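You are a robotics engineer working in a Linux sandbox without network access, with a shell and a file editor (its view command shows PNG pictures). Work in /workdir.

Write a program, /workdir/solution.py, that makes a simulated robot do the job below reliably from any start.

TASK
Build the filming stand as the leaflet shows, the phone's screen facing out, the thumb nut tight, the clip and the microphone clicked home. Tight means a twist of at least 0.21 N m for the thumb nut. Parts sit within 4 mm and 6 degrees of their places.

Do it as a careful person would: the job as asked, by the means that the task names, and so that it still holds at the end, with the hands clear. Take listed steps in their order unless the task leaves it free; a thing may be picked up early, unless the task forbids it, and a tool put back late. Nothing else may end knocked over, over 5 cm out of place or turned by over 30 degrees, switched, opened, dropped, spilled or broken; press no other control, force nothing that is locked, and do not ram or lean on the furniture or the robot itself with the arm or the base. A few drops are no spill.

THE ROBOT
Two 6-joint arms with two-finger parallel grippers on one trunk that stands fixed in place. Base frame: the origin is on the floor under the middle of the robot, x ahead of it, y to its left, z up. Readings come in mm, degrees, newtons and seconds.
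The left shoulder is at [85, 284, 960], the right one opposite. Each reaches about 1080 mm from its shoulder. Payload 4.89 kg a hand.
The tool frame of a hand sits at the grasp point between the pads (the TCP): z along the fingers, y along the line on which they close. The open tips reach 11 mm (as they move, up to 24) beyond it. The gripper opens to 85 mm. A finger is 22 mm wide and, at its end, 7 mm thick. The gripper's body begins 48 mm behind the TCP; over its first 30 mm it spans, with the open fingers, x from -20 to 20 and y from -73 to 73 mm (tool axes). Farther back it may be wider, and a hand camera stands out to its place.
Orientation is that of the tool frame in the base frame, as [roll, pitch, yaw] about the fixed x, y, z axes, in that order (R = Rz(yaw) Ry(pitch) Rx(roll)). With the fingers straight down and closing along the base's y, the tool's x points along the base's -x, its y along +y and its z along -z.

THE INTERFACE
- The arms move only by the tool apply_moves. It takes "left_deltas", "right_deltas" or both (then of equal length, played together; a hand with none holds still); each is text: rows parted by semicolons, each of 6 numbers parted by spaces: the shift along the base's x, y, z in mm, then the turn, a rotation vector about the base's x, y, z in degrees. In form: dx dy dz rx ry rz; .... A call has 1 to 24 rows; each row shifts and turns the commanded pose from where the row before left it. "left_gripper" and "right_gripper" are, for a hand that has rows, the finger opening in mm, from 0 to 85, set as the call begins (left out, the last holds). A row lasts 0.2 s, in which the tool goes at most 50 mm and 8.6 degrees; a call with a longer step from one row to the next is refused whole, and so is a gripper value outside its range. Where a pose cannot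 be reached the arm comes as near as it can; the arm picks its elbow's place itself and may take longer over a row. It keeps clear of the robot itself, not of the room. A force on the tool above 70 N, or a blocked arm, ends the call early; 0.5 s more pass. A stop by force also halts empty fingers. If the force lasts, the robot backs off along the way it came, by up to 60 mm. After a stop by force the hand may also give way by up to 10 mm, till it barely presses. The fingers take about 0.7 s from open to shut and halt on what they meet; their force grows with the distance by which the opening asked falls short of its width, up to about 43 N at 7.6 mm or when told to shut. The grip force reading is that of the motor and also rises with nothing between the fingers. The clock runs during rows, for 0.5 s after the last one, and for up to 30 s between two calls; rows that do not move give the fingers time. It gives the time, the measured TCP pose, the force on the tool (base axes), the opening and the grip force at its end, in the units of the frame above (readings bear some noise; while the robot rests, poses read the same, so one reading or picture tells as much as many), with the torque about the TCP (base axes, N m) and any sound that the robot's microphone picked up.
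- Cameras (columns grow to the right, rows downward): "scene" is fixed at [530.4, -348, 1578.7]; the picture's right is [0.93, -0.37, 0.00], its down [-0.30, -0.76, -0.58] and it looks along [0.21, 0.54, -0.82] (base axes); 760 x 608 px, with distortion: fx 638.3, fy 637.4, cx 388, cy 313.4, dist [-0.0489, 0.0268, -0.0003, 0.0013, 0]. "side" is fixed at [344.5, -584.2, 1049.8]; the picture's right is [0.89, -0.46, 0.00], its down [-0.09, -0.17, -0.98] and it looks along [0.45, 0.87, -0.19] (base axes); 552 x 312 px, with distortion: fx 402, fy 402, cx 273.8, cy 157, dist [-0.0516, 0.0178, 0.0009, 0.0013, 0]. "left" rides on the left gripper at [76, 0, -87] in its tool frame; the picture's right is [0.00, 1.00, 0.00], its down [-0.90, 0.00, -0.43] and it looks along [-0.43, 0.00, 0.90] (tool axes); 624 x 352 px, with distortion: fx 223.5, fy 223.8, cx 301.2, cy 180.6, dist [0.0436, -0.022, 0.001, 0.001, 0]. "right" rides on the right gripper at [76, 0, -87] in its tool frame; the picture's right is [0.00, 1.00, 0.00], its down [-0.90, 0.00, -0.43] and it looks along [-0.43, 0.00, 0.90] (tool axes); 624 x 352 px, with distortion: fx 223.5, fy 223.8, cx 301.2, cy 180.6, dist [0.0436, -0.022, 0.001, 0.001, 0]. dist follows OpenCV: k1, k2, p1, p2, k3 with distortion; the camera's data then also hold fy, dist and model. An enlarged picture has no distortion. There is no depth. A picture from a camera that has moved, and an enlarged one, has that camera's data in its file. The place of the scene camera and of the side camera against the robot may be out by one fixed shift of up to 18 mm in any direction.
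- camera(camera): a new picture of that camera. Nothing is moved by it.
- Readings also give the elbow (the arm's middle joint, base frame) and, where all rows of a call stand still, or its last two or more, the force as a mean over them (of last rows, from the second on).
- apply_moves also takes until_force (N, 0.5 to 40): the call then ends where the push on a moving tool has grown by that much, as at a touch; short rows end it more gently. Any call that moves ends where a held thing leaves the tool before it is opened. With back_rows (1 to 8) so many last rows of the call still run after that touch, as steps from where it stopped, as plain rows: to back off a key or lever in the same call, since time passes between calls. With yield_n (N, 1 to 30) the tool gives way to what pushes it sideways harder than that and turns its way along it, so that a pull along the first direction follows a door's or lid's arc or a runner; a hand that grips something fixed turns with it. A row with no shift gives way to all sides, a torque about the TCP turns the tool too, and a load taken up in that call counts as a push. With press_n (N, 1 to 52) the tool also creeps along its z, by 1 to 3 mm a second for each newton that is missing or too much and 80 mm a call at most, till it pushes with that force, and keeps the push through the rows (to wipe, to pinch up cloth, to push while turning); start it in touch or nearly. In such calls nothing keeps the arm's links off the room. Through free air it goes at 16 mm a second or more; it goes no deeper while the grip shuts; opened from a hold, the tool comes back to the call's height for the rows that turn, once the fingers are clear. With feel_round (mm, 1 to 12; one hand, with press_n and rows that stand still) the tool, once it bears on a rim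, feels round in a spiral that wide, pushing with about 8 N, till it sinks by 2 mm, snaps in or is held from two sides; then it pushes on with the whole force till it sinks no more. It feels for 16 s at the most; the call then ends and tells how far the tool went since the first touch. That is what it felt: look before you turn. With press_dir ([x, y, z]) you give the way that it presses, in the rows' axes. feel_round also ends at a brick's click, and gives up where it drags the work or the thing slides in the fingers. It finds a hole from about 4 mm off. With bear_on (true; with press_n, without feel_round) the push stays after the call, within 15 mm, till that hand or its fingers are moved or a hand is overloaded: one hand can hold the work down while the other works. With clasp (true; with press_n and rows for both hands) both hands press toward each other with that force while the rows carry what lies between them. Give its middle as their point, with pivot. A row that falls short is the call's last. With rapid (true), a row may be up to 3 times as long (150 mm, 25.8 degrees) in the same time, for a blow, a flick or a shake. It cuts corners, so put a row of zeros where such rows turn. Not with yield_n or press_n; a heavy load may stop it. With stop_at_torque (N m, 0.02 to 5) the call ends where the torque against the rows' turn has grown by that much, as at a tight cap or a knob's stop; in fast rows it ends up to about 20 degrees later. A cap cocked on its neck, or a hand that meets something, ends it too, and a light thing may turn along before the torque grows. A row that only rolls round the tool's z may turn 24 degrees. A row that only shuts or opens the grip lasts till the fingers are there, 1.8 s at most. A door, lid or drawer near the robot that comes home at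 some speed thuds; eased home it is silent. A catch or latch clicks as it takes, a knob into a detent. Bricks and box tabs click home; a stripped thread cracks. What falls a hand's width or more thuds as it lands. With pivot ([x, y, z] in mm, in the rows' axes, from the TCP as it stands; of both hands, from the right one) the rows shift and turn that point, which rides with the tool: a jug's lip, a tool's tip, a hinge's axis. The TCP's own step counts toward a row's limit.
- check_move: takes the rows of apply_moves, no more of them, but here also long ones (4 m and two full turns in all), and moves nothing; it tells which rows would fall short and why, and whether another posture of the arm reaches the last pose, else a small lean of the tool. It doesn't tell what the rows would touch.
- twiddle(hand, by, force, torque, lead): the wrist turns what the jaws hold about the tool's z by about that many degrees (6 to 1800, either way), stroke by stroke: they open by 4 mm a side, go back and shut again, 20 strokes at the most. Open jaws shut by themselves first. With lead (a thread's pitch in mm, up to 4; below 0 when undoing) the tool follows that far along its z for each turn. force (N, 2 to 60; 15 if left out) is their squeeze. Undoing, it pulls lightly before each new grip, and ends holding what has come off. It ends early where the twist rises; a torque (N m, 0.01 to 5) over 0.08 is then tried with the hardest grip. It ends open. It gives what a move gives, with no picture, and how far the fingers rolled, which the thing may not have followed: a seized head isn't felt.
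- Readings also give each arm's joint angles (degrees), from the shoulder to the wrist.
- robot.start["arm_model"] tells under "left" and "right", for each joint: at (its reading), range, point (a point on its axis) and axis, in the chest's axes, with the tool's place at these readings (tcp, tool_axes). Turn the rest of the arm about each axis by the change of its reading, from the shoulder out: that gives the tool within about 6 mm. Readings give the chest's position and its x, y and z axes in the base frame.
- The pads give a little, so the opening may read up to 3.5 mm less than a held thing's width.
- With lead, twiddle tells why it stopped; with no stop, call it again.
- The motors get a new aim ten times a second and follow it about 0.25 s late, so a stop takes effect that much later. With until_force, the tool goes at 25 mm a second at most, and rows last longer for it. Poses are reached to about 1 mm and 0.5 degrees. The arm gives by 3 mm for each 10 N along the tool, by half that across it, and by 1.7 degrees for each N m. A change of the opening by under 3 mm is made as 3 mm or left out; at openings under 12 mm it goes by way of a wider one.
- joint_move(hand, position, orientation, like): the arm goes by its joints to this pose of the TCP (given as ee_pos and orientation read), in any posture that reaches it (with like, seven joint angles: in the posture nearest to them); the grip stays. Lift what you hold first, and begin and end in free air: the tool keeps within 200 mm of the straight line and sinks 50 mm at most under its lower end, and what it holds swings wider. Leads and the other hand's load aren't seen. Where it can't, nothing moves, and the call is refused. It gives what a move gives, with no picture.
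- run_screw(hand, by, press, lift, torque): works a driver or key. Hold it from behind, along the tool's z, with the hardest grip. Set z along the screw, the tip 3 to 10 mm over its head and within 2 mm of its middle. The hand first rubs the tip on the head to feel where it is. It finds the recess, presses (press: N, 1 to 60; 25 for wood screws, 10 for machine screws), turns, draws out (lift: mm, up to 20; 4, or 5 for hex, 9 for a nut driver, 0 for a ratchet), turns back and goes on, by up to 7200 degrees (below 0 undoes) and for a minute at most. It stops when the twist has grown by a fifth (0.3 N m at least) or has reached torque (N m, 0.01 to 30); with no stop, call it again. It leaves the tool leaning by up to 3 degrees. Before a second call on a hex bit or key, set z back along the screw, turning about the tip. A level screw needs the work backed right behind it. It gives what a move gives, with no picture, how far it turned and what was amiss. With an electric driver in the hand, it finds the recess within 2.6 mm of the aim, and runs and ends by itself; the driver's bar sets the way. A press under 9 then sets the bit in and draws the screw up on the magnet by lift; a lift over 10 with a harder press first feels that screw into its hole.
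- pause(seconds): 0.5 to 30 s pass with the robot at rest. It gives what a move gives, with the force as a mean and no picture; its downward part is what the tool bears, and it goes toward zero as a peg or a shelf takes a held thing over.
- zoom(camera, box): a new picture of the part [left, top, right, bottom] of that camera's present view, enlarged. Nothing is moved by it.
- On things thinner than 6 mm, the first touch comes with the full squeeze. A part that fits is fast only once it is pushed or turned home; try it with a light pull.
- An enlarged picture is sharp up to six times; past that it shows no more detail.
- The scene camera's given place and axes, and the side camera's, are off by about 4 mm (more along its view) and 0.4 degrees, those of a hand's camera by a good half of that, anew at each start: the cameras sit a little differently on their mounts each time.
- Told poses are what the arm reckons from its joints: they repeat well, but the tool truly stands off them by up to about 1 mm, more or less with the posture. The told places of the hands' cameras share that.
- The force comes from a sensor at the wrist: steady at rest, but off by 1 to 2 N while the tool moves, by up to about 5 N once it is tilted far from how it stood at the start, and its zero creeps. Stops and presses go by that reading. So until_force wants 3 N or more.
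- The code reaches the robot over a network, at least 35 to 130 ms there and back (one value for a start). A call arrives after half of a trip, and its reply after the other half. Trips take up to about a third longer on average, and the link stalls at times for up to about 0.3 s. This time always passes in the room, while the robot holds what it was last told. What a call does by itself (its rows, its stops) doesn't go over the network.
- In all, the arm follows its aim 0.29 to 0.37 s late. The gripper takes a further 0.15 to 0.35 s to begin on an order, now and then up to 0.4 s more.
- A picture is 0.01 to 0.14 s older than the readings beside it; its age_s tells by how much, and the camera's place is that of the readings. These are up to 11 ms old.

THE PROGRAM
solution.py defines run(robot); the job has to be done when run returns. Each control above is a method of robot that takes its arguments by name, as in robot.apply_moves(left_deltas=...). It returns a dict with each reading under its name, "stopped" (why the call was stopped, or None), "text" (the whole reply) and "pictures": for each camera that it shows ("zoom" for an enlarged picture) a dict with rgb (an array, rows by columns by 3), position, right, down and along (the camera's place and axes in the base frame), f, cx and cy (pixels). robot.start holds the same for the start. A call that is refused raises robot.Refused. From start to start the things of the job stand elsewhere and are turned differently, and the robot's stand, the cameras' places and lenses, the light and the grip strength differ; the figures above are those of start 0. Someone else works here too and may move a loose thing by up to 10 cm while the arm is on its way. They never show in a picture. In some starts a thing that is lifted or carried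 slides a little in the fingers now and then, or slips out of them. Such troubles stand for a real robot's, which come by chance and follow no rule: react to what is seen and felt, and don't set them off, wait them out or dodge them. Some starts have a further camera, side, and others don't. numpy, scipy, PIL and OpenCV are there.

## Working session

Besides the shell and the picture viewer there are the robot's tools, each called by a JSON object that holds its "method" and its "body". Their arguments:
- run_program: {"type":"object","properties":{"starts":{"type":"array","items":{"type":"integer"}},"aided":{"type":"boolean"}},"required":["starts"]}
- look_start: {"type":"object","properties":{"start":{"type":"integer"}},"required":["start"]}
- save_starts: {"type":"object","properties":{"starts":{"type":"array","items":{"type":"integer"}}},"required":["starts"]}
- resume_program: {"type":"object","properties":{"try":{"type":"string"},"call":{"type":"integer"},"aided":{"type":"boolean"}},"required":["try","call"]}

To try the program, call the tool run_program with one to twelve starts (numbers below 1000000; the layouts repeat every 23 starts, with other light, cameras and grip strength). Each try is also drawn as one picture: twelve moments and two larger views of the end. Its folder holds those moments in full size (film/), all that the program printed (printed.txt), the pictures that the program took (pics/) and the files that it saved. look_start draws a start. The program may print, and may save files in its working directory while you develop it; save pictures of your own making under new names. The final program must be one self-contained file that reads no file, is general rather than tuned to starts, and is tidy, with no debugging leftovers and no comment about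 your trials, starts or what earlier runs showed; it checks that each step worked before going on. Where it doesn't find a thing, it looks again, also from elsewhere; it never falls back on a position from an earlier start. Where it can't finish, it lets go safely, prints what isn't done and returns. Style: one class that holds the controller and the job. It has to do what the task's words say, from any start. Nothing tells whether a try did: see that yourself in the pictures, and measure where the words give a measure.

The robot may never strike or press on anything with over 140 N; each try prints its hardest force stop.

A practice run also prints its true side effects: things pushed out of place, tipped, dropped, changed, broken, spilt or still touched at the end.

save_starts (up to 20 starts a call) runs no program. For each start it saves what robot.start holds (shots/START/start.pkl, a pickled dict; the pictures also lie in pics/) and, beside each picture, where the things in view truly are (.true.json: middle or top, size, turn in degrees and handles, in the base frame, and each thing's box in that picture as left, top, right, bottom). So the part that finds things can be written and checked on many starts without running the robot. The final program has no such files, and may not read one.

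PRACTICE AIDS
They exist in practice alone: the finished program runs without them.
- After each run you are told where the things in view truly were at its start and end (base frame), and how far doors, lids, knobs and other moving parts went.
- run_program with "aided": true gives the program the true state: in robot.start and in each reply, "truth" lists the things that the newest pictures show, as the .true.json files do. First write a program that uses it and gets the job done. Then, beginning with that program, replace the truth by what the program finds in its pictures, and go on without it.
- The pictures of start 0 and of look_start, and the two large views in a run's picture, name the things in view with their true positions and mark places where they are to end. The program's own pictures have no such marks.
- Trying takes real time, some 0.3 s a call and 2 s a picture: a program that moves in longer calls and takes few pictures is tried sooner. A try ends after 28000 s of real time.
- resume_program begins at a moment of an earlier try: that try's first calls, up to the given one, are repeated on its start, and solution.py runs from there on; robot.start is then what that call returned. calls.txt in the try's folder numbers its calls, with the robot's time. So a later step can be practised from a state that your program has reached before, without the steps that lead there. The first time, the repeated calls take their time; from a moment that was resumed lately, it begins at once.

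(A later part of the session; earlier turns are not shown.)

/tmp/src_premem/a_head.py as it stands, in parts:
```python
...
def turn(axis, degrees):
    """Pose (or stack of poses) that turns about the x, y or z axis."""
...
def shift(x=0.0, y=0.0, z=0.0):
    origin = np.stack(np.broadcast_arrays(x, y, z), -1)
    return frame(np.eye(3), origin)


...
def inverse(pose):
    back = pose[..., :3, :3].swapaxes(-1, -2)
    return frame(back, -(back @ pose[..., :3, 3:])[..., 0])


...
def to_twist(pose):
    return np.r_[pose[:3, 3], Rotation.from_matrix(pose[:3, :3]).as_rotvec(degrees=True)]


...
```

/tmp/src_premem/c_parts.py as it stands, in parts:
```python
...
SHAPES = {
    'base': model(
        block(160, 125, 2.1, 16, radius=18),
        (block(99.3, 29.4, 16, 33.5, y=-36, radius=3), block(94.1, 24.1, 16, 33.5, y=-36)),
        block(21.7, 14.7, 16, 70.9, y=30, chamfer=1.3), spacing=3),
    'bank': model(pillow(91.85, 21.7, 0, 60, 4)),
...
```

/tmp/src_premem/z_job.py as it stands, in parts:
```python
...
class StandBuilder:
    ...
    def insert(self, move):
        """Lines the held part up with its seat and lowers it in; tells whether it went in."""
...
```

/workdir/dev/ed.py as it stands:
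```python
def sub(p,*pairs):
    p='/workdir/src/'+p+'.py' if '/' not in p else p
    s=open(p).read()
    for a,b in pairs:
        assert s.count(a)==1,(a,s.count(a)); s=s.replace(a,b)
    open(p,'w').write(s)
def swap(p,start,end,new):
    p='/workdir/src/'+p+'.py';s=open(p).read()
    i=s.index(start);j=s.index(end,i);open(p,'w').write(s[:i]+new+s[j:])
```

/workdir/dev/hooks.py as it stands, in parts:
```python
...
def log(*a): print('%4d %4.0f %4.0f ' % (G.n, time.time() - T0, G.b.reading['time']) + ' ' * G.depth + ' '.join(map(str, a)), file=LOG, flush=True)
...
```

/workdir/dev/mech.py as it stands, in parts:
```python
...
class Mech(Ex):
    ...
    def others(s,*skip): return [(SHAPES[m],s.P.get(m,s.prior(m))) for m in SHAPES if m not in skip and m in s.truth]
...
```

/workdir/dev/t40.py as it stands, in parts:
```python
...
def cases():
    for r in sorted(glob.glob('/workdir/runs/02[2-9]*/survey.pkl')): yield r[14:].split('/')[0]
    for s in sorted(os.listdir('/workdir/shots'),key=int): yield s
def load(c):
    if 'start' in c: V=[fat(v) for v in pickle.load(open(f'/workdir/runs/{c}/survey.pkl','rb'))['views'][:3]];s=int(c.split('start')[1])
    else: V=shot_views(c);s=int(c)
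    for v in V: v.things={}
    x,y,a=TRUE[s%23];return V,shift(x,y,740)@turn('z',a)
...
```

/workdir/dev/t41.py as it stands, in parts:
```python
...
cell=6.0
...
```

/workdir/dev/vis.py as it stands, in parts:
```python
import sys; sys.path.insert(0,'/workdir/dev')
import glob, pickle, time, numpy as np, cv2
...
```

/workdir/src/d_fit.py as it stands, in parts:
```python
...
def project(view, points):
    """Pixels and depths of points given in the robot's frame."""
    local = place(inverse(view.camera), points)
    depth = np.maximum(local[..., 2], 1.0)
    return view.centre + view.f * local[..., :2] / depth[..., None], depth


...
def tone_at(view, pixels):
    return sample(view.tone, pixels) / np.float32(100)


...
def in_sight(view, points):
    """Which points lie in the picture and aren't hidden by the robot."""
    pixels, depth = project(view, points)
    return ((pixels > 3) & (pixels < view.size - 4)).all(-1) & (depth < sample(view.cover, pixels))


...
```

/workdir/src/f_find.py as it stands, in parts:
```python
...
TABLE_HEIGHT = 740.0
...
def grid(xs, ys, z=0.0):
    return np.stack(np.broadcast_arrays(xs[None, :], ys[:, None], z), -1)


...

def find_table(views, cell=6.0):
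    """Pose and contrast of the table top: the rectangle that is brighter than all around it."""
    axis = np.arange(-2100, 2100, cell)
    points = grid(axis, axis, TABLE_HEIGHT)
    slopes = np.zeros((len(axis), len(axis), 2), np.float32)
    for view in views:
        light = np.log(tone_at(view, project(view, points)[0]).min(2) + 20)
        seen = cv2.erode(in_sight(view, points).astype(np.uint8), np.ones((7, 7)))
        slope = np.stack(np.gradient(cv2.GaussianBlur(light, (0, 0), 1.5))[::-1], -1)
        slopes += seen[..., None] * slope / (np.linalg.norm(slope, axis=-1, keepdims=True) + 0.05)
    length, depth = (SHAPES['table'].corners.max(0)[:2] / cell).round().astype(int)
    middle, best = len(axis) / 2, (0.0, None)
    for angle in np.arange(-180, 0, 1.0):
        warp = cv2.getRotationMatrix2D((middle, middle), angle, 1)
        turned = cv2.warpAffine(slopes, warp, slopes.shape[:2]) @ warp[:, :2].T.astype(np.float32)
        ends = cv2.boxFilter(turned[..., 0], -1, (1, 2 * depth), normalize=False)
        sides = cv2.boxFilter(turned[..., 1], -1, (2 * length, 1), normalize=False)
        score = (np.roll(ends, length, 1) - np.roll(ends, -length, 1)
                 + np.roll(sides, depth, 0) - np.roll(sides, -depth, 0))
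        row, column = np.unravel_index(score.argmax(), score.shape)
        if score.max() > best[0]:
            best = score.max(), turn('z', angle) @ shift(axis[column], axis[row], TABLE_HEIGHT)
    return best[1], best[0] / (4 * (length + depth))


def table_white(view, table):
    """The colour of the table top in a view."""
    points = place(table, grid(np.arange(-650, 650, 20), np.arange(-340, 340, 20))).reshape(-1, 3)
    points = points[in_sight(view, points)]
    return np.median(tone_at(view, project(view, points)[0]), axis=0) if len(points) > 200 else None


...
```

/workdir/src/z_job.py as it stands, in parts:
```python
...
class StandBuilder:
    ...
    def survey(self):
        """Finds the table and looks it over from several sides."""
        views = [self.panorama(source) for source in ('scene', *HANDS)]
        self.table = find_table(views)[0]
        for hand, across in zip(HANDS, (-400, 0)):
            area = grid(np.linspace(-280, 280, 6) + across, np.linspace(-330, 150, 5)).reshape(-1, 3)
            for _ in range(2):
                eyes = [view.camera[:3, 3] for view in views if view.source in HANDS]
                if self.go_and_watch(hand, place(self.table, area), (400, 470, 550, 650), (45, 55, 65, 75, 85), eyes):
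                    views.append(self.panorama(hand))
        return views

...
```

```bash
cd /workdir; cat src/h_grip.py
```

```text
# ---------------------------------------------------------------- choosing grips

# The leaflet's steps: what each part goes on, its place there and how deep the two engage.
SEATS = {
    'bank': ('base', shift(0, -36, 16), 17.5), 'pole': ('base', shift(0, 30, 16), 55),
    'bar': ('pole', shift(0, -24.6, 119.9), 24), 'nut': ('bar', shift(0, 24.6, 11.9), 13),
    'cradle': ('bar', shift(0, -23.4, 11.9), 16), 'phone': ('cradle', shift(0, 0, 23.4), 24),
    'clip': ('cradle', shift(0, 4, 94.5), 14), 'light': ('bar', shift(114, 25.2, 11.9), 16),
    'battery': ('light', shift(0, 14.1, 21.1), 23), 'filter': ('light', shift(0, -20.1, 21.1), 52),
    'mic': ('bar', shift(-114, 24.6, 11.9), 22), 'foam': ('mic', shift(0, 0, 54), 30)}
# How far over its place a part leaves the fingers: the nut rests on its thread, the filter slides home.
LET_GO = dict.fromkeys(SEATS, 0.0) | {'nut': 7.4, 'filter': 7.0}
# Where parts are gripped: point, closing axis, width, how far the fingertips go past the point, cost.
GRIP_SITES = {
    'base': [((0, 30, 52), 'y', 14.7, 14, 0)],
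    'bank': [((0, 0, 44), 'y', 21.7, 12, 0), ((22, 0, 44), 'y', 21.7, 12, 0.3), ((-22, 0, 44), 'y', 21.7, 12, 0.3),
             ((0, 0, 30), 'z', 60, 9, 1), ((28, 0, 30), 'z', 60, 7, 1.5), ((-28, 0, 30), 'z', 60, 7, 1.5)],
    'pole': [((0, 0, 100), 'y', 24, 10, 0), ((0, 0, 100), 'x', 31.9, 10, 0.1),
             ((0, 0, 30), 'y', 31.7, 10, 0.5), ((0, 0, 30), 'x', 39.7, 10, 0.5)],
    'bar': [((0, -5, 6), 'x', 32, 4.5, 0), ((32, 24.6, 6), 'y', 29.7, 4.5, 0.5), ((-32, 24.6, 6), 'y', 29.7, 4.5, 0.5),
            ((60, 24.6, 6), 'z', 11.9, 9, 2), ((-60, 24.6, 6), 'z', 11.9, 9, 2)],
    'nut': [((0, 0, 11), 'y', 31.7, 6, 0), ((0, 0, 8.5), 'z', 17, 6, 1)],
    'cradle': [((0, 9.5, 80), 'y', 7.7, 10, 0), ((0, 9.5, 70), 'x', 31.5, 3, 0.6), ((0, 0, 9), 'x', 40, 6, 1.5),
               ((42, 0, 20), 'y', 16.8, 6, 1.5), ((-42, 0, 20), 'y', 16.8, 6, 1.5)],
    'phone': [((31, 0, 54), 'y', 7.4, 12, 0), ((-31, 0, 54), 'y', 7.4, 12, 0), ((0, 0, 35.3), 'z', 70.7, 3.2, 1)],
    'clip': [((0, 3, 8), 'x', 27.8, 5.5, 0), ((0, 0, 7), 'y', 26.9, 5, 0.3), ((0, 5.5, 7.8), 'z', 15.6, 5, 1)],
    'light': [((0, -8.55, 60), 'y', 18.4, 10, 0), ((0, -0.7, 9), 'x', 50, 6, 1), ((0, -7, 58), 'x', 71.7, 0, 1),
              ((0, -0.7, 8), 'y', 44, 6, 1.5)],
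    'battery': [((0, 3, 44), 'x', 38, 11, 0), ((0, 0, 40), 'x', 38, 8, 0.2), ((0, 0, 40), 'y', 19.6, 10, 0.2),
                ((0, 0, 16), 'x', 38, 8, 1), ((0, 0, 27.8), 'z', 55.7, 7, 1)],
    'filter': [((0, 0, 55), 'y', 2.7, 8, 0), ((0, 0, 42), 'x', 64.2, 1.3, 1)],
    'mic': [((0, 0, 42), 'y', 18, 9, 0), ((0, 0, 25), 'y', 18, 9, 1)],
    'foam': [((0, 0, 20), 'y', 36, 8, 0)]}
JAW_AXES = {'x': turn('z', 90), 'y': np.eye(4), 'z': turn('x', 90)}
# Openings with which soft parts are held.
SOFT_GRIPS = {'foam': 32.0}
MOST_LEAN = 92.0
LIFT = 45.0
SHOVE_OPENING = 14.0


def gripped_shape(name, closing):
    """The model of a part between fingers that close along a direction of it."""
    corners = SHAPES[name].corners
    return model(corners - 0.08 * np.outer(corners @ closing, closing)) if name in SOFT_GRIPS else SHAPES[name]


def opening_for(width, skew=0.0):
    return min(width + 16 + 0.7 * abs(skew), 85.0)


def grips_for(name):
    """All tool poses, in a part's frame, in which the open hand fits round it."""
    shape, rows = SHAPES[name], []
    for point, axis, width, depth, cost in GRIP_SITES[name]:
        balls = hand_balls(opening_for(width))
        for angle, flip in product(range(-180, 180, 15), (0, 180)):
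            slant = np.radians(abs((angle + 45) % 90 - 45))
            past = (depth - 11 * np.sin(slant)) / np.cos(slant)
            pose = (shift(*point) @ JAW_AXES[axis] @ turn('y', angle) @ DOWN @ turn('z', flip)
                    @ shift(z=past - tip_reach(width)))
            corners = place(inverse(pose), shape.corners)
            back = np.clip(tip_reach(width) - corners[:, 2].min(), 20, 55) + 25
            approach = pose @ shift(z=-np.linspace(0, back, 8))
            if clearance(place(approach, balls[:, :3]), balls[:, 3], [(shape, np.eye(4))]).min() > 1.5:
                rows.append((pose, width, back, cost + 0.5 * np.sin(slant), np.vstack([balls, hand_balls(width)])))
    return SimpleNamespace(**dict(zip(('pose', 'width', 'back', 'cost', 'balls'), map(np.array, zip(*rows)))))


def twins(name):
    """The turns about its own axis that leave a part as it is."""
    return turn('z', np.arange(0, 360, PERIODS[name] or 15))


def part_balls(name):
    """Balls along the edges of a part."""
    points = SHAPES[name].point
    return np.c_[points[spread_out(points, 40)], np.full(40, 3.0)]


GRIPS = {name: grips_for(name) for name in GRIP_SITES}
PART_BALLS = {name: part_balls(name) for name in GRIP_SITES}


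def key_poses(tools, back, rise):
    """The grip's pose twice, then poses on the way back and on the way up; even ones are gripping."""
    return np.stack([tools, tools, shift(z=rise / 2) @ tools, tools @ shift(z=-back / 2),
                     shift(z=rise) @ tools, tools @ shift(z=-back)], -3)


def standing(things):
    """Those things that reach up from the table, as against the table and what is below it."""
    return [(shape, pose) for shape, pose in things if place(pose, shape.middle)[2] > TABLE_HEIGHT]


def grip_options(name, pose, rise, things=None, most_lean=MOST_LEAN, skews=(0,), seating=False):
    """Per hand and grip, the best way to handle a part at a pose: cost, tool pose in the part's frame, skew.

    A skewed hand leans sideways and tips the part into line as it closes.
    Without things, only the arm's range and the table top are regarded.
    """
    grips, count = GRIPS[name], len(twins(name))
    square = np.tile(twins(name)[:, None] @ grips.pose, (len(skews), 1, 1, 1))
    skews = np.repeat(skews, count)
    local = square @ (shift(z=12) @ turn('x', skews) @ shift(z=-12))[:, None]
    tools = pose @ local
    leaning, sloping = 180 - lean(tools), np.abs(square[..., :3, 1] @ pose[2, :3])
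    way, index = np.nonzero((leaning < most_lean) & (sloping < 0.3))
    tools, balls = tools[way, index], grips.balls[index]
    lowest = ((balls[..., :3] * tools[:, None, 2, :3]).sum(-1) - balls[..., 3]).min(1) + tools[:, 2, 3]
    way, index, tools = (array[lowest > TABLE_HEIGHT - 0.3] for array in (way, index, tools))
    basic = grips.cost[index] + 0.6 * (leaning[way, index] / 45) ** 2 + 3 * sloping[way, index] + (skews[way] / 12) ** 2
    poses = key_poses(tools, grips.back[index], rise)
    costs = np.full((2, *local.shape[:2]), np.inf)
    for h, hand in enumerate(HANDS):
        joints = joints_for(hand, poses if things else poses[:, 3:])
        total = basic + (strain(joints) + seating * stretch(joints)).max(1)
        for width, skew in product(np.unique(grips.width), np.unique(skews)) if things else ():
            some = np.isfinite(total) & (grips.width[index] == width) & (skews[way] == skew)
            shut, wide = hand_balls(width), hand_balls(opening_for(width, skew))
            gaps = np.minimum(arm_gap(hand, joints[some, ::2], shut, standing(things)),
                              arm_gap(hand, joints[some, 1::2], wide, standing(things))).min(1)
            clear = (gaps > 1) & (arm_gap(hand, joints[some, 1], wide, [*things, (SHAPES[name], pose)]) > 0.5)
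            total[some] += np.where(clear, 2 * np.exp((1 - gaps) / 3), np.inf)
        costs[h, way, index] = total
    best = costs.argmin(1)
    return SimpleNamespace(cost=costs.min(1), grip=local[best, np.arange(len(grips.pose))], skew=skews[best])


def pick_options(name, pose, things):
    """The ways to pick a part up; skewed ones are regarded only where square ones are hard."""
    options = grip_options(name, pose, LIFT, things)
    if options.cost.min() > 2.5 and name not in SLOTS:
        return grip_options(name, pose, LIFT, things, skews=(0, -10, 10, -20, 20, -30, 30))
    return options


def seat_options(name, seat, things=None):
    """The ways to mount a part; the nut has to be turned from straight above."""
    return grip_options(name, seat @ shift(z=LET_GO[name]), SEATS[name][2] + 20 - LET_GO[name], things,
                        5 if name == 'nut' else MOST_LEAN, seating=True)


def plan_move(name, hand, index, taking, leaving, spot=None):
    """A move of a part, by one hand and grip, to a spot on the table or else to its seat."""
    width = GRIPS[name].width[index]
    return SimpleNamespace(
        name=name, hand=HANDS[hand], index=index, width=width, opening=opening_for(width, taking.skew[hand, index]),
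        back=GRIPS[name].back[index], take=taking.grip[hand, index], leave=leaving.grip[hand, index], spot=spot,
        outdated=False)


def pressing_pose(name, pose, grip):
    """The pose of the shut hand, turned as for a grip, whose fingertips rest on top of a part."""
    middle, boxes = np.array(GRIP_SITES[name][0][0][:2]), SHAPES[name].boxes
    top = (boxes[:, 2] + boxes[:, 5])[(np.abs(boxes[:, :2] - middle) < boxes[:, 3:5] + 5).all(1)].max()
    rotation, balls = (pose @ grip)[:3, :3], hand_balls(0)
    tips = balls[balls[:, 2] > 15]
    undersides = tips[:, :3] @ rotation.T - tips[:, 3:] * [0, 0, 1]
    lowest = undersides[undersides[:, 2] < undersides[:, 2].min() + 1].mean(0)
    return frame(rotation, place(pose, np.r_[middle, top]) - lowest)


def room_at(poses, points, table, things):
    """Per pose, how far some points of a part are from the table's edges and from what stands on it."""
    points = place(poses, points)
    to_edge = SHAPES['table'].half[:2] - np.abs(place(inverse(table), points.reshape(-1, 3))[:, :2])
    return np.minimum(to_edge.reshape(len(poses), -1).min(1), clearance(points, 0.0, standing(things), 40.0))


def free_spots(name, table, things, upright, count=120):
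    """Poses in which a part can be put down on the table with room round it."""
    chance, spots = np.random.default_rng(0), []
    for resting in RESTING[name]:
        if lean(resting) < 10 or not upright:
            middle = place(resting, SHAPES[name].middle) * [1, 1, 0]
            x, y, yaw = chance.uniform((-600, -320, 0), (400, 100, 360), (15 * count, 3)).T
            poses = table @ shift(x, y) @ turn('z', yaw) @ shift(*-middle) @ resting
            spots += list(poses[room_at(poses, PART_BALLS[name][:, :3], table, things) > 30][:count])
    return spots


def shove_ways(name, pose, table, things):
    """Shifts that take a part over the table to where it has more room or is nearer to an arm; best first."""
    around, length = np.array(list(product(range(0, 360, 15), (50, 90, 140)))).T
    ways = turn('z', around)[:, :3, 0] * length[:, None]
    tracks = shift(*(np.linspace(0, 1, 8)[:, None, None] * ways).T) @ pose
    room = room_at(tracks.reshape(-1, 4, 4), PART_BALLS[name][:, :3], table, things).reshape(len(ways), -1)
    ends = place(tracks[:, -1], SHAPES[name].middle[None])
    far = np.linalg.norm((ends - [place(SIDE[hand], ARM_FOOT) for hand in HANDS])[..., :2], axis=-1).min(1)
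    costs = (far - 750).clip(0) / 50 - room[:, -1] / 10 - room.mean(1) / 20 + length / 100
    return [ways[i] for i in np.argsort(costs) if room[i].min() > min(room[i, 0], 8) - 1]


def plan_shove(name, pose, way, things):
    """The hand, and its poses over the start, at the start and at the end, that push a part by a shift; or None."""
    shape, balls, plans = SHAPES[name], hand_balls(SHOVE_OPENING), []
    heights, middle = place(pose, shape.corners)[:, 2], place(pose, shape.middle)
    slants = [(0, 0), *product((15, 30, 45, 60), (0, -40, 40))]
    for hand, (leaning, aside), roll in product(HANDS, slants, range(0, 360, 90)):
        axis = place(turn('z', aside), unit(np.cross(middle - place(SIDE[hand], ARM_FOOT), (0, 0, 1))))
        tool = from_twist(np.r_[0, 0, 0, leaning * axis]) @ turn('z', np.degrees(np.arctan2(*way[1::-1])) + roll) @ DOWN
        tips = place(tool, balls[:, :3])
        lowest = (tips[:, 2] - balls[:, 3]).min()
        origin = np.r_[middle[:2] - place(tool, (0, 0, 20))[:2], heights.min() + min(4, np.ptp(heights) / 6) - lowest]
        if np.isnan(joints_for(hand, shift(*origin) @ tool)[0]):
            continue
        backs = origin - np.arange(0, 200, 3)[:, None] * unit(way)
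        touching = np.flatnonzero(clearance(backs[:, None] + tips, balls[:, 3], [(shape, pose)]) < 6)
        if len(touching):
            start = shift(*backs[touching[-1]]) @ tool
            poses = [start @ shift(z=-60), start, shift(*way) @ start]
            joints = joints_for(hand, np.array([*poses, start @ shift(z=-30), shift(*way / 2) @ start]))
            if np.isfinite(joints).all() and arm_gap(hand, joints, balls, standing(things)).min() > 2:
                plans.append((strain(joints).max() + leaning / 25 + (roll % 180) / 90, hand, poses))
    return min(plans, key=lambda plan: plan[0])[1:] if plans else None


def base_sites(base, table, fixed, loose):
    """Poses for the base near the one it has: the effort of each move, and the loose parts in its way."""
    steps = np.r_[-200:-49:20, -40:41:10, 60:201:20]
    x, y, yaw = np.array(list(product(steps, steps, (0, -12, 12, -25, 25, -50, 50, -90, 90, 180))), float).T
    sites = shift(x, y) @ base @ turn('z', yaw)
    efforts = np.hypot(x, y) / 60 + np.abs(yaw) / 50 + 2 * ((np.hypot(x, y) > 45) | (np.abs(yaw) > 25))
    plate = grid(np.linspace(-72, 72, 9), np.linspace(-55, 55, 7), 8).reshape(-1, 3)
    free = room_at(sites, plate, table, fixed) > 17
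    sites, efforts, names = sites[free], efforts[free], np.array(list(loose))
    blocked = np.array([room_at(sites, plate, table, [(SHAPES[name], loose[name])]) < 17 for name in names]).T
    efforts += 2.5 * blocked.sum(1)
    return [(sites[i], efforts[i], names[blocked[i]].tolist()) for i in np.argsort(efforts)]


def joint_points(name, pose, target, height=60):
    """Points on the lower end of a part, both where it is and where it is going."""
    points = PART_BALLS[name][:, :3]
    return place(np.array([pose, target]), points[points[:, 2] < height]).reshape(-1, 3)


def cheapest_route(costs, goals):
    """The moves (state reached, hand, grip) that lead from state 0 to the best end.

    costs: per state, hand and grip; goals: per state, the cost of ending there.
    """
    flat, values, moves = costs.reshape(len(costs), -1), [goals], []
    for _ in range(3):
        arriving = flat + values[-1][:, None]
        leaving = flat + arriving.min(0) + 2.5
        moves.append((leaving.argmin(1), arriving.argmin(0)))
        values.append(np.minimum(leaving.min(1), goals))
    route, state = [], 0
    for (grip, target), value in zip(moves[::-1], values[::-1]):
        if value[state] < goals[state]:
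            route.append((target[grip[state]], *np.unravel_index(grip[state], costs.shape[1:])))
            state = route[-1][0]
    return route
```

```bash
cd /workdir; cat dev/ed.py; cat > /tmp/e1.py <<'EOF'
import sys; sys.path.insert(0,'/workdir/dev')
from ed import *
swap('f_find','def find_table(','def table_white(','''def top_view(view, points):
    """For a grid of points: which way the light grows there (x, y; of length up to 1), and whether they show."""
    light = np.log(tone_at(view, project(view, points)[0]).min(2) + 20)
    slope = np.stack(np.gradient(cv2.GaussianBlur(light, (0, 0), 1.5))[::-1], -1)
    slope /= np.linalg.norm(slope, axis=-1, keepdims=True) + 0.025
    seen = cv2.erode(in_sight(view, points).astype(np.uint8), np.ones((7, 7)))
    return np.dstack([slope * seen[..., None], seen]).astype(np.float32)


def outline_scores(top, angle, length, depth):
    """Per cell of a turned top view, how well it shows a bright rectangle of these half sides round that cell."""
    warp = cv2.getRotationMatrix2D((len(top) / 2,) * 2, angle, 1)
    turned = cv2.warpAffine(top, warp, top.shape[:2])
    scores = 0
    for direction, axis, offset, side in (warp[0], 1, length, (1, 2 * depth)), (warp[1], 0, depth, (2 * length, 1)):
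        for sign in 1, -1:
            edges = turned @ np.r_[sign * direction[:2], -0.3].astype(np.float32)
            scores += np.roll(cv2.boxFilter(edges, -1, side, normalize=False), sign * offset, axis)
    return scores


def find_table(fixed, views, cell=6.0):
    """Pose of the table top, by the view of the fixed camera, which may be off its place, and some others."""
    axis = np.arange(-2100, 2100, cell)
    points = grid(axis, axis, TABLE_HEIGHT)
    tops = top_view(fixed, points), sum(top_view(view, points) for view in views)
    sides = (SHAPES['table'].corners.max(0)[:2] / cell).round().astype(int)
    found = []
    for angle in np.arange(-180, 0, 1.0):
        rough, exact = (outline_scores(top, angle, *sides) for top in tops)
        scores = exact + 0.2 * rough + 0.8 * cv2.dilate(rough, np.ones((11, 11)))
        row, column = np.unravel_index(scores.argmax(), scores.shape)
        found.append((scores.max(), turn('z', angle) @ shift(axis[column], axis[row], TABLE_HEIGHT)))
    return max(found, key=lambda result: result[0])[1]


''')
sub('z_job',("self.table = find_table(views)[0]","self.table = find_table(views[0], views[1:])"))
EOF
python /tmp/e1.py; grep -n "find_table" -r src dev/hooks.py
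cat > dev/t42.py <<'EOF'
from t40 import *
C=list(cases())[int(sys.argv[1])::2]
for c in C:
    V,T=load(c);t=time.time();F=find_table(V[0],V[1:]);d=to_twist(inverse(T)@F)
    print(c,d[[0,1,5]].round(),'%.0fs'%(time.time()-t),'BAD' if (np.abs(d[[0,1,5]])>[18,18,1.5]).any() else '',flush=True)
EOF
cd dev; export OMP_NUM_THREADS=1; (timeout 560 python t42.py 0 > /tmp/a0.txt 2>&1 &  timeout 560 python t42.py 1 > /tmp/a1.txt 2>&1; wait); paste /tmp/a0.txt /tmp/a1.txt
```

```text
def sub(p,*pairs):
    p='/workdir/src/'+p+'.py' if '/' not in p else p
    s=open(p).read()
    for a,b in pairs:
        assert s.count(a)==1,(a,s.count(a)); s=s.replace(a,b)
    open(p,'w').write(s)
def swap(p,start,end,new):
    p='/workdir/src/'+p+'.py';s=open(p).read()
    i=s.index(start);j=s.index(end,i);open(p,'w').write(s[:i]+new+s[j:])
src/f_find.py:65:def find_table(fixed, views, cell=6.0):
src/z_job.py:268:        self.table = find_table(views[0], views[1:])
022_start23 [-1. -7. -1.] 5s 	022_start24 [-0.  0.  0.] 5s 
022_start25 [0. 0. 0.] 5s 	022_start26 [ 4. -8.  0.] 5s 
022_start33 [0. 6. 0.] 4s 	023_start12 [6. 0. 0.] 5s 
023_start13 [6. 0. 0.] 5s 	023_start14 [-2. -2.  0.] 5s 
023_start15 [ 6. -2.  0.] 5s 	023_start16 [-2. -6.  0.] 5s 
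023_start17 [-6.  0.  0.] 5s 	024_start18 [ 11. -13.  -1.] 5s 
024_start19 [-0. -6.  0.] 5s 	024_start20 [-6. -6.  0.] 5s 
024_start21 [1. 1. 1.] 5s 	024_start22 [-0.  0.  0.] 5s 
024_start39 [4. 0. 0.] 5s 	025_start27 [ 6. -6.  0.] 5s 
025_start28 [-0. -6.  0.] 5s 	025_start29 [-0. -6.  0.] 5s 
025_start30 [6. 0. 0.] 5s 	025_start31 [-0. -8.  0.] 5s 
025_start32 [-3.  6.  0.] 5s 	025_start35 [-0.  0.  0.] 4s 
025_start36 [6. 0. 0.] 5s 	025_start37 [ 4. -2.  0.] 5s 
025_start38 [-0. -2.  0.] 5s 	025_start40 [-0. -6.  0.] 4s 
025_start44 [-0.  0.  0.] 5s 	0 [ 6. -6.  0.] 4s 
1 [ 11. -13.  -1.] 5s 	2 [6. 0. 0.] 4s 
3 [ 4. -2.  0.] 5s 	4 [12. -6.  0.] 5s 
5 [-0. -6.  0.] 5s 	6 [-0.  0.  0.] 5s 
7 [0. 0. 0.] 5s 	8 [-0. -8.  0.] 5s 
9 [-3.  0.  0.] 5s 	10 [-12.   0.   0.] 4s 
11 [-0. -2.  0.] 5s 	32 [-3.  6.  0.] 5s 
55 [3. 6. 0.] 5s 	78 [-3.  0.  0.] 5s 
101 [ 2. -5. -1.] 5s 	124 [-3.  0.  0.] 5s 
147 [-3.  0.  0.] 5s 	170 [-3.  0.  0.] 5s 
1000 [12. -1.  1.] 4s 	1001 [12. -6.  0.] 4s 
1002 [ 6. -6.  0.] 5s 	1003 [-2. -2.  0.] 4s 
1004 [-0. -2.  0.] 5s 	1005 [ 4. -6.  0.] 4s 
1006 [-0. -6.  0.] 4s 	1007 [-0. -6.  0.] 5s 
1008 [-0.  0.  0.] 4s 	1009 [1. 1. 1.] 5s 
1010 [-1. -7. -1.] 4s 	1011 [  6. -12.   0.] 5s 
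1012 [-0. -6.  0.] 3s 	
```

```bash
cd /workdir; cat dev/odd.sh dev/flow.sh dev/lg.sh; cat dev/hooks.py; ls runs | tr '\n' ' '
```

```text
#!/bin/bash
# anomalies of runs
for d in "$@"; do for r in runs/$d*; do echo "== $r"; grep -E "FAIL (carry|gauge|secure|insert|locate|pick)|INJECT|shove|WRONG|look_for|search|put_back|press_down|again|VERDICT|Error|left the|heard: [^s]|move_base|choose_site -> \[|carry.*\[|sup 0\.[0-3]|blocked|above 70" $r/log.txt | sed -e 's/; the commanded pose.*//' -e 's/apply_moves //' | cut -c1-150; done; done
#!/bin/bash
# flow of a run: flow.sh run [from_call [to_call]]
awk -v a=${2:-0} -v b=${3:-99999} '$1>=a && $1<=b' runs/$1/log.txt | grep -E "bring|INJECT|look_for|search|FAIL (gauge|secure|insert|pick|can_leave|put_down|go_and|park)|Error|orient|shove|put_back|  carry|offset|left the|press_down|again|VERDICT|WRONG|move_base" | sed -e 's/; the commanded pose.*//' -e 's/array//' -e 's/  */ /g' | cut -c1-${W:-135}
#!/bin/bash
awk -v a=$2 -v b=$3 '$1>=a && $1<=b' /workdir/runs/$1/log.txt | sed -e 's/; the commanded pose.*//' -e 's/^ *\([0-9]*\) *[0-9]* *[0-9]* /\1 /' -e 's/  */ /g' -e 's/array//' -e 's/apply_moves //' | cut -c1-${W:-170}


# ================================================================ development hooks
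import pickle, time, os, traceback, inspect
np.set_printoptions(precision=1, suppress=True, linewidth=200)
SHORT = {'filming stand base': 'base', 'power bank': 'bank', 'stand pole': 'pole', 'cross bar': 'bar', 'thumb nut': 'nut',
         'phone cradle': 'cradle', 'phone': 'phone', 'phone clip': 'clip', 'video light': 'light', 'light battery': 'battery',
         'warm filter': 'filter', 'microphone': 'mic', 'foam windscreen': 'foam'}
LOG = open('log.txt', 'w'); T0 = time.time(); G = SimpleNamespace(depth=0, n=0, b=None, pic=0)
def log(*a): print('%4d %4.0f %4.0f ' % (G.n, time.time() - T0, G.b.reading['time']) + ' ' * G.depth + ' '.join(map(str, a)), file=LOG, flush=True)
class Spy:
    def __init__(s, r): s.r = r; s.start = r.start; s.truth = {}; s.Refused = r.Refused
    def __getattr__(s, k):
        def f(**a):
            o = getattr(s.r, k)(**a); G.n += 1
            for t in o.get('truth') or []: s.truth[SHORT.get(t['name'], t['name'])] = dict(t, call=G.n)
            keep = [l for l in o['text'].split('\n') if l and not l.startswith(('left_', 'right_', 'time', 'chest', 'truth', 'right joints', 'left joints', 'hardest', 'stops so', 'stopped'))]
            if k != 'zoom' and o['stopped']: keep.append(o['stopped'].replace('the force on the tool changed by as much as was asked', 'touch'))
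            if keep and k != 'zoom': log('>>', k, inspect.stack()[3].function, ' | '.join(keep)[:300])
            return o
        return f
def draw(view, name, pose, im, col, err):
    shape = SHAPES[name]; pose = view.camera @ inverse(view.camera @ err) @ pose
    P = place(pose, shape.point[visible(shape, place(inverse(pose), view.camera[:3, 3]))])
    for u in project(view, P[unblocked(P, view.camera[:3, 3], without(view.things, name)) & in_sight(view, P)])[0].clip(-1e4, 1e4):
        cv2.circle(im, tuple((u * 16).astype(int)), 11, col, -1, cv2.LINE_AA, 4)
def slim(v): return dict(source=v.source, png=v.png, camera=v.camera, f=v.f, centre=v.centre, cover=v.cover.clip(0, 6e4).astype(np.uint16), things=dict(v.things), white=v.white)
def error(name, pose, age=5):
    t = G.b.robot.truth.get(name)
    if not t or t['call'] < G.n - age: return ''
    d = place(pose, SHAPES[name].middle) - t['centre']; per = PERIODS[name] or 1e-9
    return 'err %s yaw %.1f tilt %.1f/%s' % (d, (heading(pose) - t['yaw'] + per / 2) % per - per / 2, lean(pose), t['tilt'])
_make_view = make_view
def make_view(source, picture, *a):
    v = _make_view(source, picture, *a); v.png = cv2.imencode('.png', picture['rgb'])[1]; return v
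_fit = fit
def fit(guesses, mounts=None, reach=2.5):
    errors = _fit(guesses, mounts, reach)
    who = inspect.stack()[1].function
    if who in ('locate', 'gauge', 'offset'):
        G.pic += 1; ims = []; views = []
        for item in guesses:
            old = (G.b.known()[item.name] if item.name in G.b.known() else item.first)
            log('fit%d' % G.pic, item.name, ''.join(v.source[0] for v in item.views), 'sup %.2f/%d' % (item.support, item.seen), to_twist(inverse(item.pivot) @ item.pose @ inverse(old) @ item.pivot), 'RIVAL' * (not np.allclose(old, item.first, atol=1e-3)), error(item.name, item.pose))
            views += [v for v in item.views if not any(v is w for w in views)]
        for v in views:
            im = (255 * (v.tone / 25500.) ** 0.75).astype(np.uint8)
            for item, col in zip(guesses, ((0, 255, 0), (255, 0, 255))):
                if any(v is w for w in item.views): draw(v, item.name, item.pose, im, col, errors[v.source])
            ims.append(cv2.resize(im, (624, 352)) if im.shape[0] < 400 else cv2.resize(im, (440, 352)))
        if ims: cv2.imwrite('fit%03d.jpg' % G.pic, np.hstack(ims)[..., ::-1])
        pickle.dump(dict(views=[slim(v) for v in views], mounts=mounts, reach=reach, truth=dict(G.b.robot.truth),
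                         guesses=[dict(name=g.name, pose=g.first, spread=g.spread, pivot=g.pivot, views=[[v is w for w in views].index(True) for v in g.views]) for g in guesses]), open('fit%03d.pkl' % G.pic, 'wb'))
    return errors
_search = StandBuilder.search
def search(self, name, views, *a, **k):
    pose, score = _search(self, name, views, *a, **k); who = inspect.stack()[1].function
    if who in ('sightings', 'confirm'):
        G.pic += 1; log('search%d' % G.pic, who, name, '%.2f' % score, '' if pose is None else (pose[:3, 3], error(name, pose, 30)), self.robot.truth.get(name, {}).get('centre'))
        pickle.dump(dict(views=[slim(v) for v in views], name=name, a=a, k=k, truth=dict(self.robot.truth), table=self.table, things=self.things, clutter=[] if self.clutter is UNSURVEYED else self.clutter), open('search%03d.pkl' % G.pic, 'wb'))
    if who == 'displaced' and pose is not None:
        e = evidence(name, np.array([self.things[name], pose]), views, 3.0)[0]
        log('check', name, 'old %.2f new %.2f merit %.2f d %.0f' % (*e, score, np.linalg.norm(place(pose, SHAPES[name].middle) - place(self.things[name], SHAPES[name].middle))))
    if who == 'find': G.scores = getattr(G, 'scores', {}); G.scores[name] = G.scores.get(name, []) + [score]
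    return pose, score
StandBuilder.search = search
_stock = StandBuilder.take_stock
def take_stock(self, views):
    pickle.dump(dict(views=[slim(v) for v in views], table=self.table, truth=dict(self.robot.truth)), open('survey.pkl', 'wb'))
    r = _stock(self, views); log('stock', ' '.join(n + ' ' + '>'.join('%.2f' % x for x in v) for n, v in G.scores.items()))
    for n, p in self.things.items():
        t = self.robot.truth.get(n)
        if t and n != 'leaflet' and np.linalg.norm(place(p, SHAPES[n].middle) - t['centre']) > 4: log('WRONG', n, error(n, p, 99))
    return r
StandBuilder.take_stock = take_stock
def brief(x):
    if isinstance(x, SimpleNamespace) and hasattr(x, 'take'): return '<%s %s #%d %s>' % (x.name, x.hand, x.index, 'seat' if x.spot is None else x.spot[:2, 3])
    if isinstance(x, np.ndarray): return str(x[:3, 3] if x.shape == (4, 4) else x if x.size < 7 else '..')
    if isinstance(x, (list, tuple)): return '[%d]' % len(x) if len(x) > 2 or not all(np.isscalar(v) or isinstance(v, np.ndarray) for v in x) else ' '.join(map(brief, x))
    if isinstance(x, dict): return '{}'
    return '%.2f' % x if isinstance(x, float) else str(x)
def wrap(name, mode):
    inner = getattr(StandBuilder, name)
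    def outer(self, *a, **k):
        if name == 'bring' and not k:
            pickle.dump({k: v for k, v in self.__dict__.items() if k not in ('robot', 'reading')}, open('state_%s_%d.pkl' % (a[0], G.n), 'wb'))
        before = mode == 1 and not k.get('early')
        if before: log(name, *map(brief, a))
        G.depth += before
        try: r = inner(self, *a, **k)
        finally: G.depth -= before
        hand = self.held.hand if self.held else None
        extra = 'F %s w %.1f/%.0f' % (self.force(hand) - self.free, self.width(hand), self.reading[hand + '_finger_force']) if hand and name in ('lower', 'pick_up') else ''
        bad = r is not None and isinstance(r, (bool, np.bool_)) and not r
        if mode == 0 or bad or extra: log('FAIL' * bad, name, *([] if before or name == 'lower' else map(brief, a[:1])), '->', brief(r), extra)
        return r
    setattr(StandBuilder, name, outer)
for _n in ('carry', 'put_down', 'put_back', 'look_for', 'make_room', 'move_base', 'orient', 'shove', 'press_down', 'tighten_again', 'bring', 'give_up'): wrap(_n, 1)
for _n in ('lower', 'tighten', 'offset', 'choose_site'): wrap(_n, 0)
for _n in ('pick_up', 'put_on', 'park', 'go_and_watch', 'locate', 'reach', 'travel', 'can_leave', 'come_over', 'insert', 'secure', 'gauge'): wrap(_n, 2)
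_ease = StandBuilder.ease
def ease(self, hand):
    f = self.force(hand) - self.free
    if np.linalg.norm(f) > 4: log('ease', f, 'h %.1f' % self.height_over(self.seat_of(self.held.name)) if self.held and self.held.name in SEATS else '')
    _ease(self, hand)
StandBuilder.ease = ease
_pick = StandBuilder.pick_up
def pick_up(self, move):
    ok = _pick(self, move); G.dropped = getattr(G, 'dropped', set())
    if ok and move.name in G.drops and move.name not in G.dropped and self.holding():
        G.dropped.add(move.name); rng = np.random.default_rng(G.n); T = self.tool(move.hand)
        way = unit((place(SIDE[move.hand], ARM_FOOT) - T[:3, 3]) * [1, 1, 0]) * 30 + [0, 0, 80]
        self.line(move.hand, shift(*way) @ T); self.line(move.hand, apply_step(self.tool(move.hand), np.r_[0, 0, 0, rng.normal(0, 9, 3)]))
        self.rows(move.hand, np.tile(np.r_[rng.normal(0, 8, 2), 10, 0, 0, 0], (3, 1)), **{move.hand + '_gripper': min(85.0, move.width + 14)})
        self.grip(move.hand, SOFT_GRIPS.get(move.name, 0)); self.slipped = True; log('INJECTED DROP', move.name)
    return ok
StandBuilder.pick_up = pick_up
_bring = StandBuilder.bring
def bring(self, name, early=False):
    if not G.drops: return _bring(self, name, **({'early': True} if early else {}))
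    if SEATS[name][0] not in ('base', *self.mounted) and not early: return
    try: _bring(self, name, **({'early': True} if early else {}))
    except RuntimeError as e: log('Error gave up', e); G.depth = 0
StandBuilder.bring = bring
def verdict(b):
    T = b.robot.truth; out = []
    if 'base' not in T: return
    base = shift(*T['base']['centre'][:2], TABLE_HEIGHT) @ turn('z', T['base']['yaw']); P = {'base': base}
    for n, (p, s, _) in SEATS.items():
        P[n] = P[p] @ s
        if n in T: out.append('%s %.0f' % (n, np.linalg.norm(place(P[n], SHAPES[n].middle) - T[n]['centre'])))
    log('VERDICT', ' '.join(out))
def run(robot):
    b = G.b = StandBuilder.__new__(StandBuilder); spy = Spy(robot)
    key = int(abs(robot.start['right_ee_pos'][0]) * 10 + abs(robot.start['left_ee_pos'][1]) * 10 + robot.start['pictures']['scene']['f'] * 10)
    G.drops = DROPS[key % len(DROPS)] if DROPS else (); b.reading = robot.start; log('drops', G.drops)
    try:
        if RESUME:
            b.__init__(spy); b.__dict__.update(pickle.load(open(RESUME, 'rb'))); b.reading = robot.pause(seconds=0.5); G.n = int(RESUME[:-4].split('_')[-1]) + 1
            for name in SEATS:
                if name not in b.mounted:
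                    b.bring(name)
                    if name == UNTIL: break
        else:
            b.__init__(spy); b.run()
        if spy.truth: b.view('scene', [(0, 0, 1, 1)]); verdict(b)
    except Exception: traceback.print_exc(file=LOG); print(traceback.format_exc()[-600:])
    print('mounted', len(b.mounted), 'calls', G.n, 'real %.0f' % (time.time() - T0), 'cpu %.0f' % time.process_time()); LOG.close()
002_start0 003_start0 004_start2 005_start2 006_start2 007_start2 008_start2 009_start2 010_start2 011_start2 012_start2 013_start2 014_start0 015_start0 015_start1 015_start10 015_start11 015_start2 015_start3 015_start4 015_start5 015_start6 015_start7 015_start8 015_start9 016_start7 017_start7 018_start7 019_start0 019_start1 019_start2 019_start3 020_start10 020_start11 020_start3 020_start4 020_start5 020_start6 020_start8 020_start9 021_start10 021_start4 021_start5 021_start6 021_start8 021_start9 022_start23 022_start24 022_start25 022_start26 022_start33 023_start12 023_start13 023_start14 023_start15 023_start16 023_start17 024_start18 024_start19 024_start20 024_start21 024_start22 024_start39 025_start27 025_start28 025_start29 025_start30 025_start31 025_start32 025_start35 025_start36 025_start37 025_start38 025_start40 025_start44 
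```

```bash
cd /workdir; for r in runs/02[2-5]*; do echo "== $r: $(grep -c thud $r/log.txt) thuds; $(grep -c 'left the tool' $r/log.txt) left"; done; grep -n "thud" runs/02[2-5]*/log.txt | cut -c1-260 | head -30
```

```text
== runs/022_start23: 3 thuds; 0 left
== runs/022_start24: 5 thuds; 0 left
== runs/022_start25: 4 thuds; 1 left
== runs/022_start26: 5 thuds; 1 left
== runs/022_start33: 6 thuds; 1 left
== runs/023_start12: 0 thuds; 0 left
== runs/023_start13: 0 thuds; 1 left
== runs/023_start14: 0 thuds; 1 left
== runs/023_start15: 0 thuds; 1 left
== runs/023_start16: 0 thuds; 0 left
== runs/023_start17: 0 thuds; 1 left
== runs/024_start18: 0 thuds; 1 left
== runs/024_start19: 0 thuds; 1 left
== runs/024_start20: 0 thuds; 1 left
== runs/024_start21: 0 thuds; 0 left
== runs/024_start22: 0 thuds; 0 left
== runs/024_start39: 0 thuds; 1 left
== runs/025_start27: 0 thuds; 0 left
== runs/025_start28: 0 thuds; 1 left
== runs/025_start29: 0 thuds; 1 left
== runs/025_start30: 0 thuds; 1 left
== runs/025_start31: 0 thuds; 1 left
== runs/025_start32: 0 thuds; 0 left
== runs/025_start35: 1 thuds; 1 left
== runs/025_start36: 0 thuds; 1 left
== runs/025_start37: 0 thuds; 1 left
== runs/025_start38: 0 thuds; 1 left
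== runs/025_start40: 1 thuds; 2 left
== runs/025_start44: 0 thuds; 0 left
runs/022_start23/log.txt:19:  68  297  124   >> apply_moves pick_up heard: thud
runs/022_start23/log.txt:69: 198  496  336  >> apply_moves pick_up heard: thud
runs/022_start23/log.txt:118: 301  675  493   >> apply_moves pick_up heard: thud
runs/022_start24/log.txt:87: 244  714  539   >> apply_moves pick_up right hand out of reach, approached as far as the arm can: row 1 (row 1: joint 3 at its end (1 is at the shoulder); short by 8.0 mm and 0.0 degrees) | heard: thud
runs/022_start24/log.txt:186: 523 1341 1036   >> apply_moves pick_up heard: thud
runs/022_start24/log.txt:219: 603 1478 1155   >> apply_moves pick_up heard: thud
runs/022_start24/log.txt:282: 777 1959 1432   >> apply_moves pick_up heard: thud
runs/022_start24/log.txt:307: 857 2116 1551   >> apply_moves pick_up heard: thud
runs/022_start25/log.txt:85: 219  601  479   >> apply_moves pick_up heard: thud
runs/022_start25/log.txt:113: 330 2306  825   >> apply_moves pick_up heard: thud
runs/022_start25/log.txt:114: 331 2307  827   >> apply_moves grip heard: thud, thud
runs/022_start25/log.txt:143: 441 3684 1175   >> apply_moves pick_up heard: thud, thud
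runs/022_start26/log.txt:18:  81  304  147   >> apply_moves pick_up heard: thud
runs/022_start26/log.txt:19:  82  306  148   >> apply_moves grip heard: thud
runs/022_start26/log.txt:58: 210  479  309  >> apply_moves pick_up heard: thud
runs/022_start26/log.txt:104: 386  751  533  >> apply_moves pick_up heard: thud
runs/022_start26/log.txt:154: 498  953  697   >> apply_moves pick_up heard: thud
runs/022_start33/log.txt:71: 179  587  449   >> apply_moves pick_up heard: thud
runs/022_start33/log.txt:101: 251  766  586   >> apply_moves pick_up heard: thud
runs/022_start33/log.txt:154: 476 1927 1200   >> apply_moves pick_up heard: thud
runs/022_start33/log.txt:186: 557 2074 1320   >> apply_moves pick_up heard: thud
runs/022_start33/log.txt:256: 728 2542 1598   >> apply_moves pick_up heard: thud
runs/022_start33/log.txt:342: 895 2890 1869   >> apply_moves pick_up heard: thud
runs/025_start35/log.txt:145: 403 1638  794   >> apply_moves follow heard: thud, thud, thud | stopped in row 6 (left hand): the held thing left the tool; the commanded pose is now the measured one
runs/025_start40/log.txt:157: 447 1675  830   >> apply_moves follow heard: thud, thud | stopped in row 19 (left hand): the held thing left the tool; the commanded pose is now the measured one
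```

```bash
cd /workdir; grep -n "left the tool" runs/0{15,19,2}*/log.txt | sed 's/; the commanded.*//' | cut -c1-200; dev/odd.sh 025_start35 025_start40 024_start39
```

```text
runs/019_start2/log.txt:185: 459  932  796   >> apply_moves grip stopped in row 4 (right hand): the held thing left the tool
runs/020_start11/log.txt:240: 603 1212 1070   >> apply_moves grip stopped in row 4 (left hand): the held thing left the tool
runs/020_start3/log.txt:211: 579 1177 1024   >> apply_moves grip stopped in row 4 (left hand): the held thing left the tool
runs/020_start4/log.txt:22:  85  262  125   >> apply_moves follow stopped in row 6 (left hand): the held thing left the tool
runs/020_start9/log.txt:23:  88  257  130   >> apply_moves follow stopped in row 4 (right hand): the held thing left the tool
runs/021_start4/log.txt:151: 414 1219  755   >> apply_moves follow heard: thud | stopped in row 9 (left hand): the held thing left the tool
runs/021_start5/log.txt:207: 543 1489  916   >> apply_moves grip stopped in row 4 (left hand): the held thing left the tool
runs/021_start6/log.txt:189: 527 1890 1002   >> apply_moves follow stopped in row 17 (right hand): the held thing left the tool
runs/021_start8/log.txt:220: 621 1700 1095   >> apply_moves grip stopped in row 4 (left hand): the held thing left the tool
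runs/021_start9/log.txt:141: 396 1272  732   >> apply_moves follow stopped in row 4 (right hand): the held thing left the tool
runs/022_start25/log.txt:9:  52  208   86   >> apply_moves follow stopped in row 6 (right hand): the held thing left the tool
runs/022_start26/log.txt:370:1110 3533 1760   >> apply_moves follow stopped in row 6 (left hand): the held thing left the tool
runs/022_start33/log.txt:380: 992 3063 2008   >> apply_moves grip stopped in row 4 (right hand): the held thing left the tool
runs/023_start13/log.txt:202: 545 1291  991   >> apply_moves follow stopped in row 17 (left hand): the held thing left the tool
runs/023_start14/log.txt:236: 647 1331 1036   >> apply_moves follow stopped in row 16 (left hand): the held thing left the tool
runs/023_start15/log.txt:203: 505 1162  904   >> apply_moves follow stopped in row 11 (left hand): the held thing left the tool
runs/023_start17/log.txt:245: 647 1451 1135   >> apply_moves follow stopped in row 15 (left hand): the held thing left the tool
runs/024_start18/log.txt:211: 574 1425 1022   >> apply_moves grip stopped in row 4 (left hand): the held thing left the tool
runs/024_start19/log.txt:192: 513 1312  924   >> apply_moves follow stopped in row 15 (left hand): the held thing left the tool
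runs/024_start20/log.txt:199: 534 1318  905   >> apply_moves follow stopped in row 16 (left hand): the held thing left the tool
runs/024_start39/log.txt:144: 406 1147  804   >> apply_moves follow stopped in row 6 (left hand): the held thing left the tool
runs/025_start28/log.txt:211: 588 1810  989   >> apply_moves follow stopped in row 2 (left hand): the held thing left the tool
runs/025_start29/log.txt:186: 525 1736  902   >> apply_moves follow stopped in row 9 (right hand): the held thing left the tool
runs/025_start30/log.txt:179: 432 1644  796   >> apply_moves grip stopped in row 4 (right hand): the held thing left the tool
runs/025_start31/log.txt:210: 596 1948 1058   >> apply_moves grip stopped in row 4 (left hand): the held thing left the tool
runs/025_start35/log.txt:145: 403 1638  794   >> apply_moves follow heard: thud, thud, thud | stopped in row 6 (left hand): the held thing left the tool
runs/025_start36/log.txt:198: 544 1899 1030   >> apply_moves follow stopped in row 16 (left hand): the held thing left the tool
runs/025_start37/log.txt:228: 631 2065 1183   >> apply_moves grip stopped in row 4 (left hand): the held thing left the tool
runs/025_start38/log.txt:281: 713 2103 1256   >> apply_moves follow stopped in row 12 (left hand): the held thing left the tool
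runs/025_start40/log.txt:52: 175  915  282  >> apply_moves follow stopped in row 6 (left hand): the held thing left the tool
runs/025_start40/log.txt:157: 447 1675  830   >> apply_moves follow heard: thud, thud | stopped in row 19 (left hand): the held thing left the tool
== runs/025_start35
  34  613   53  choose_site -> [2] 
  34  613   53 move_base [800.6 150.7 740. ] 
  34  613   53  carry <base left #12 [800.6 150.7]>
 118  817  210 carry <nut left #24 [759.5 -22.3]>
 151  887  267 carry <light left #10 [ 695.6 -201.7]>
 217 1039  377   fit19 nut lrs sup 0.35/292 [  8.9 -17.4  -0.    0.    0.   -3.7] RIVAL 
 219 1042  377   look_for nut [759.8  -2.8 740. ]
 234 1072  392    search20 sightings nut 0.66 (array([758.6,  37.5, 739.9]), '') None
 239 1082  399    search21 confirm nut 0.59 (array([758.9,  37.2, 740.1]), '') None
 239 1082  399   FAIL locate left -> False 
 239 1082  399   FAIL pick_up <nut left #25 seat> -> False 
 239 1082  399  FAIL carry -> False 
 403 1638  794   >> follow heard: thud, thud, thud | stopped in row 6 (left hand): the held thing left the tool
 406 1641  801   look_for light [ 701.6 -165.5 1016.4]
 420 1812  810    search39 sightings light 0.36 (array([ 845.3, -172.8,  763.3]), '') None
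 425 1851  844    search40 confirm light 0.33 (array([ 781.8, -209. ,  766.8]), '') None
 435 2016  864    search41 sightings light 0.40 (array([ 783.8, -203.7,  764.7]), '') None
 439 2044  898    search42 confirm light 0.37 (array([ 784.3, -205. ,  767. ]), '') None
 448 2200  913    search43 sightings light 0.39 (array([ 783.7, -203.4,  770.3]), '') None
 453 2229  947    search44 confirm light 0.34 (array([ 777.6, -193.6,  767.4]), '') None
 462 2370  963    search45 sightings light 0.36 (array([ 788.4, -208.7,  765.1]), '') None
 467 2400  999    search46 confirm light 0.32 (array([ 783.8, -201.5,  767.9]), '') None
 476 2546 1015    search47 sightings light 0.36 (array([ 785.1, -201. ,  765.7]), '') None
 480 2571 1049    search48 confirm light 0.37 (array([ 781.8, -202.9,  766.7]), '') None
 489 2695 1062    search49 sightings light 0.35 (array([ 787.1, -206.3,  765.5]), '') None
 494 2725 1096    search50 confirm light 0.33 (array([ 775.2, -190. ,  766.5]), '') None
 503 2859 1109    search51 sightings light 0.35 (array([ 822.2, -430. ,  760.3]), '') None
 507 2884 1144    search52 confirm light 0.28 (array([ 834.8, -466.7,  767.2]), '') None
== runs/025_start40
  34  619   52  choose_site -> [2] 
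  34  619   52 move_base [860.8  86.4 739.9] 
  34  619   52  carry <base left #12 [860.8  86.4]>
 135  826  212 carry <nut left #24 [915.7 439.7]>
 159  881  252 carry <mic left #9 [718.8 326.3]>
 175  915  282  >> follow stopped in row 6 (left hand): the held thing left the tool
 179  920  290  look_for mic [731.4 504.8 862.6]
 193  943  298   search14 sightings mic 0.71 (array([731.3, 496.4, 753.1]), '') None
 197  958  311   search15 confirm mic 0.64 (array([731.4, 496.5, 753.2]), '') None
 197  958  311 FAIL carry -> False 
 197  965  311 carry <mic left #8 [ 646.7 -125.9]>
 447 1675  830   >> follow heard: thud, thud | stopped in row 19 (left hand): the held thing left the tool
 451 1682  845   look_for light [ 956.9  245.5 1195.6]
 465 1891  851    search40 sightings light 0.61 (array([973.8,  29.8, 777.7]), '') None
 470 1928  887    search41 confirm light 0.54 (array([974. ,  29.3, 777.9]), '') None
 470 1928  887  FAIL carry -> False 
 470 1933  887  shove light
== runs/024_start39
  36  323   62  choose_site -> [2] 
  36  323   62 move_base [838.9  51.5 739.9] 
  36  323   62  carry <base left #10 [838.9  51.5]>
 130  487  231 carry <nut right #24 [703.1 167.9]>
 160  536  280 carry <light left #13 [720.3 -60.1]>
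 183  581  322 carry <mic left #10 [ 652.7 -185.9]>
 406 1147  804   >> follow stopped in row 6 (left hand): the held thing left the tool
 410 1156  816   look_for light [720.6 -68.8 903.8]
 424 1281  824    search38 sightings light 0.55 (array([712.9, -85. , 740.1]), '') None
 429 1314  860    search39 confirm light 0.51 (array([712.8, -85.1, 740. ]), '') None
 429 1314  860  FAIL carry -> False grep: runs/015*/log.txt: No such file or directory
```

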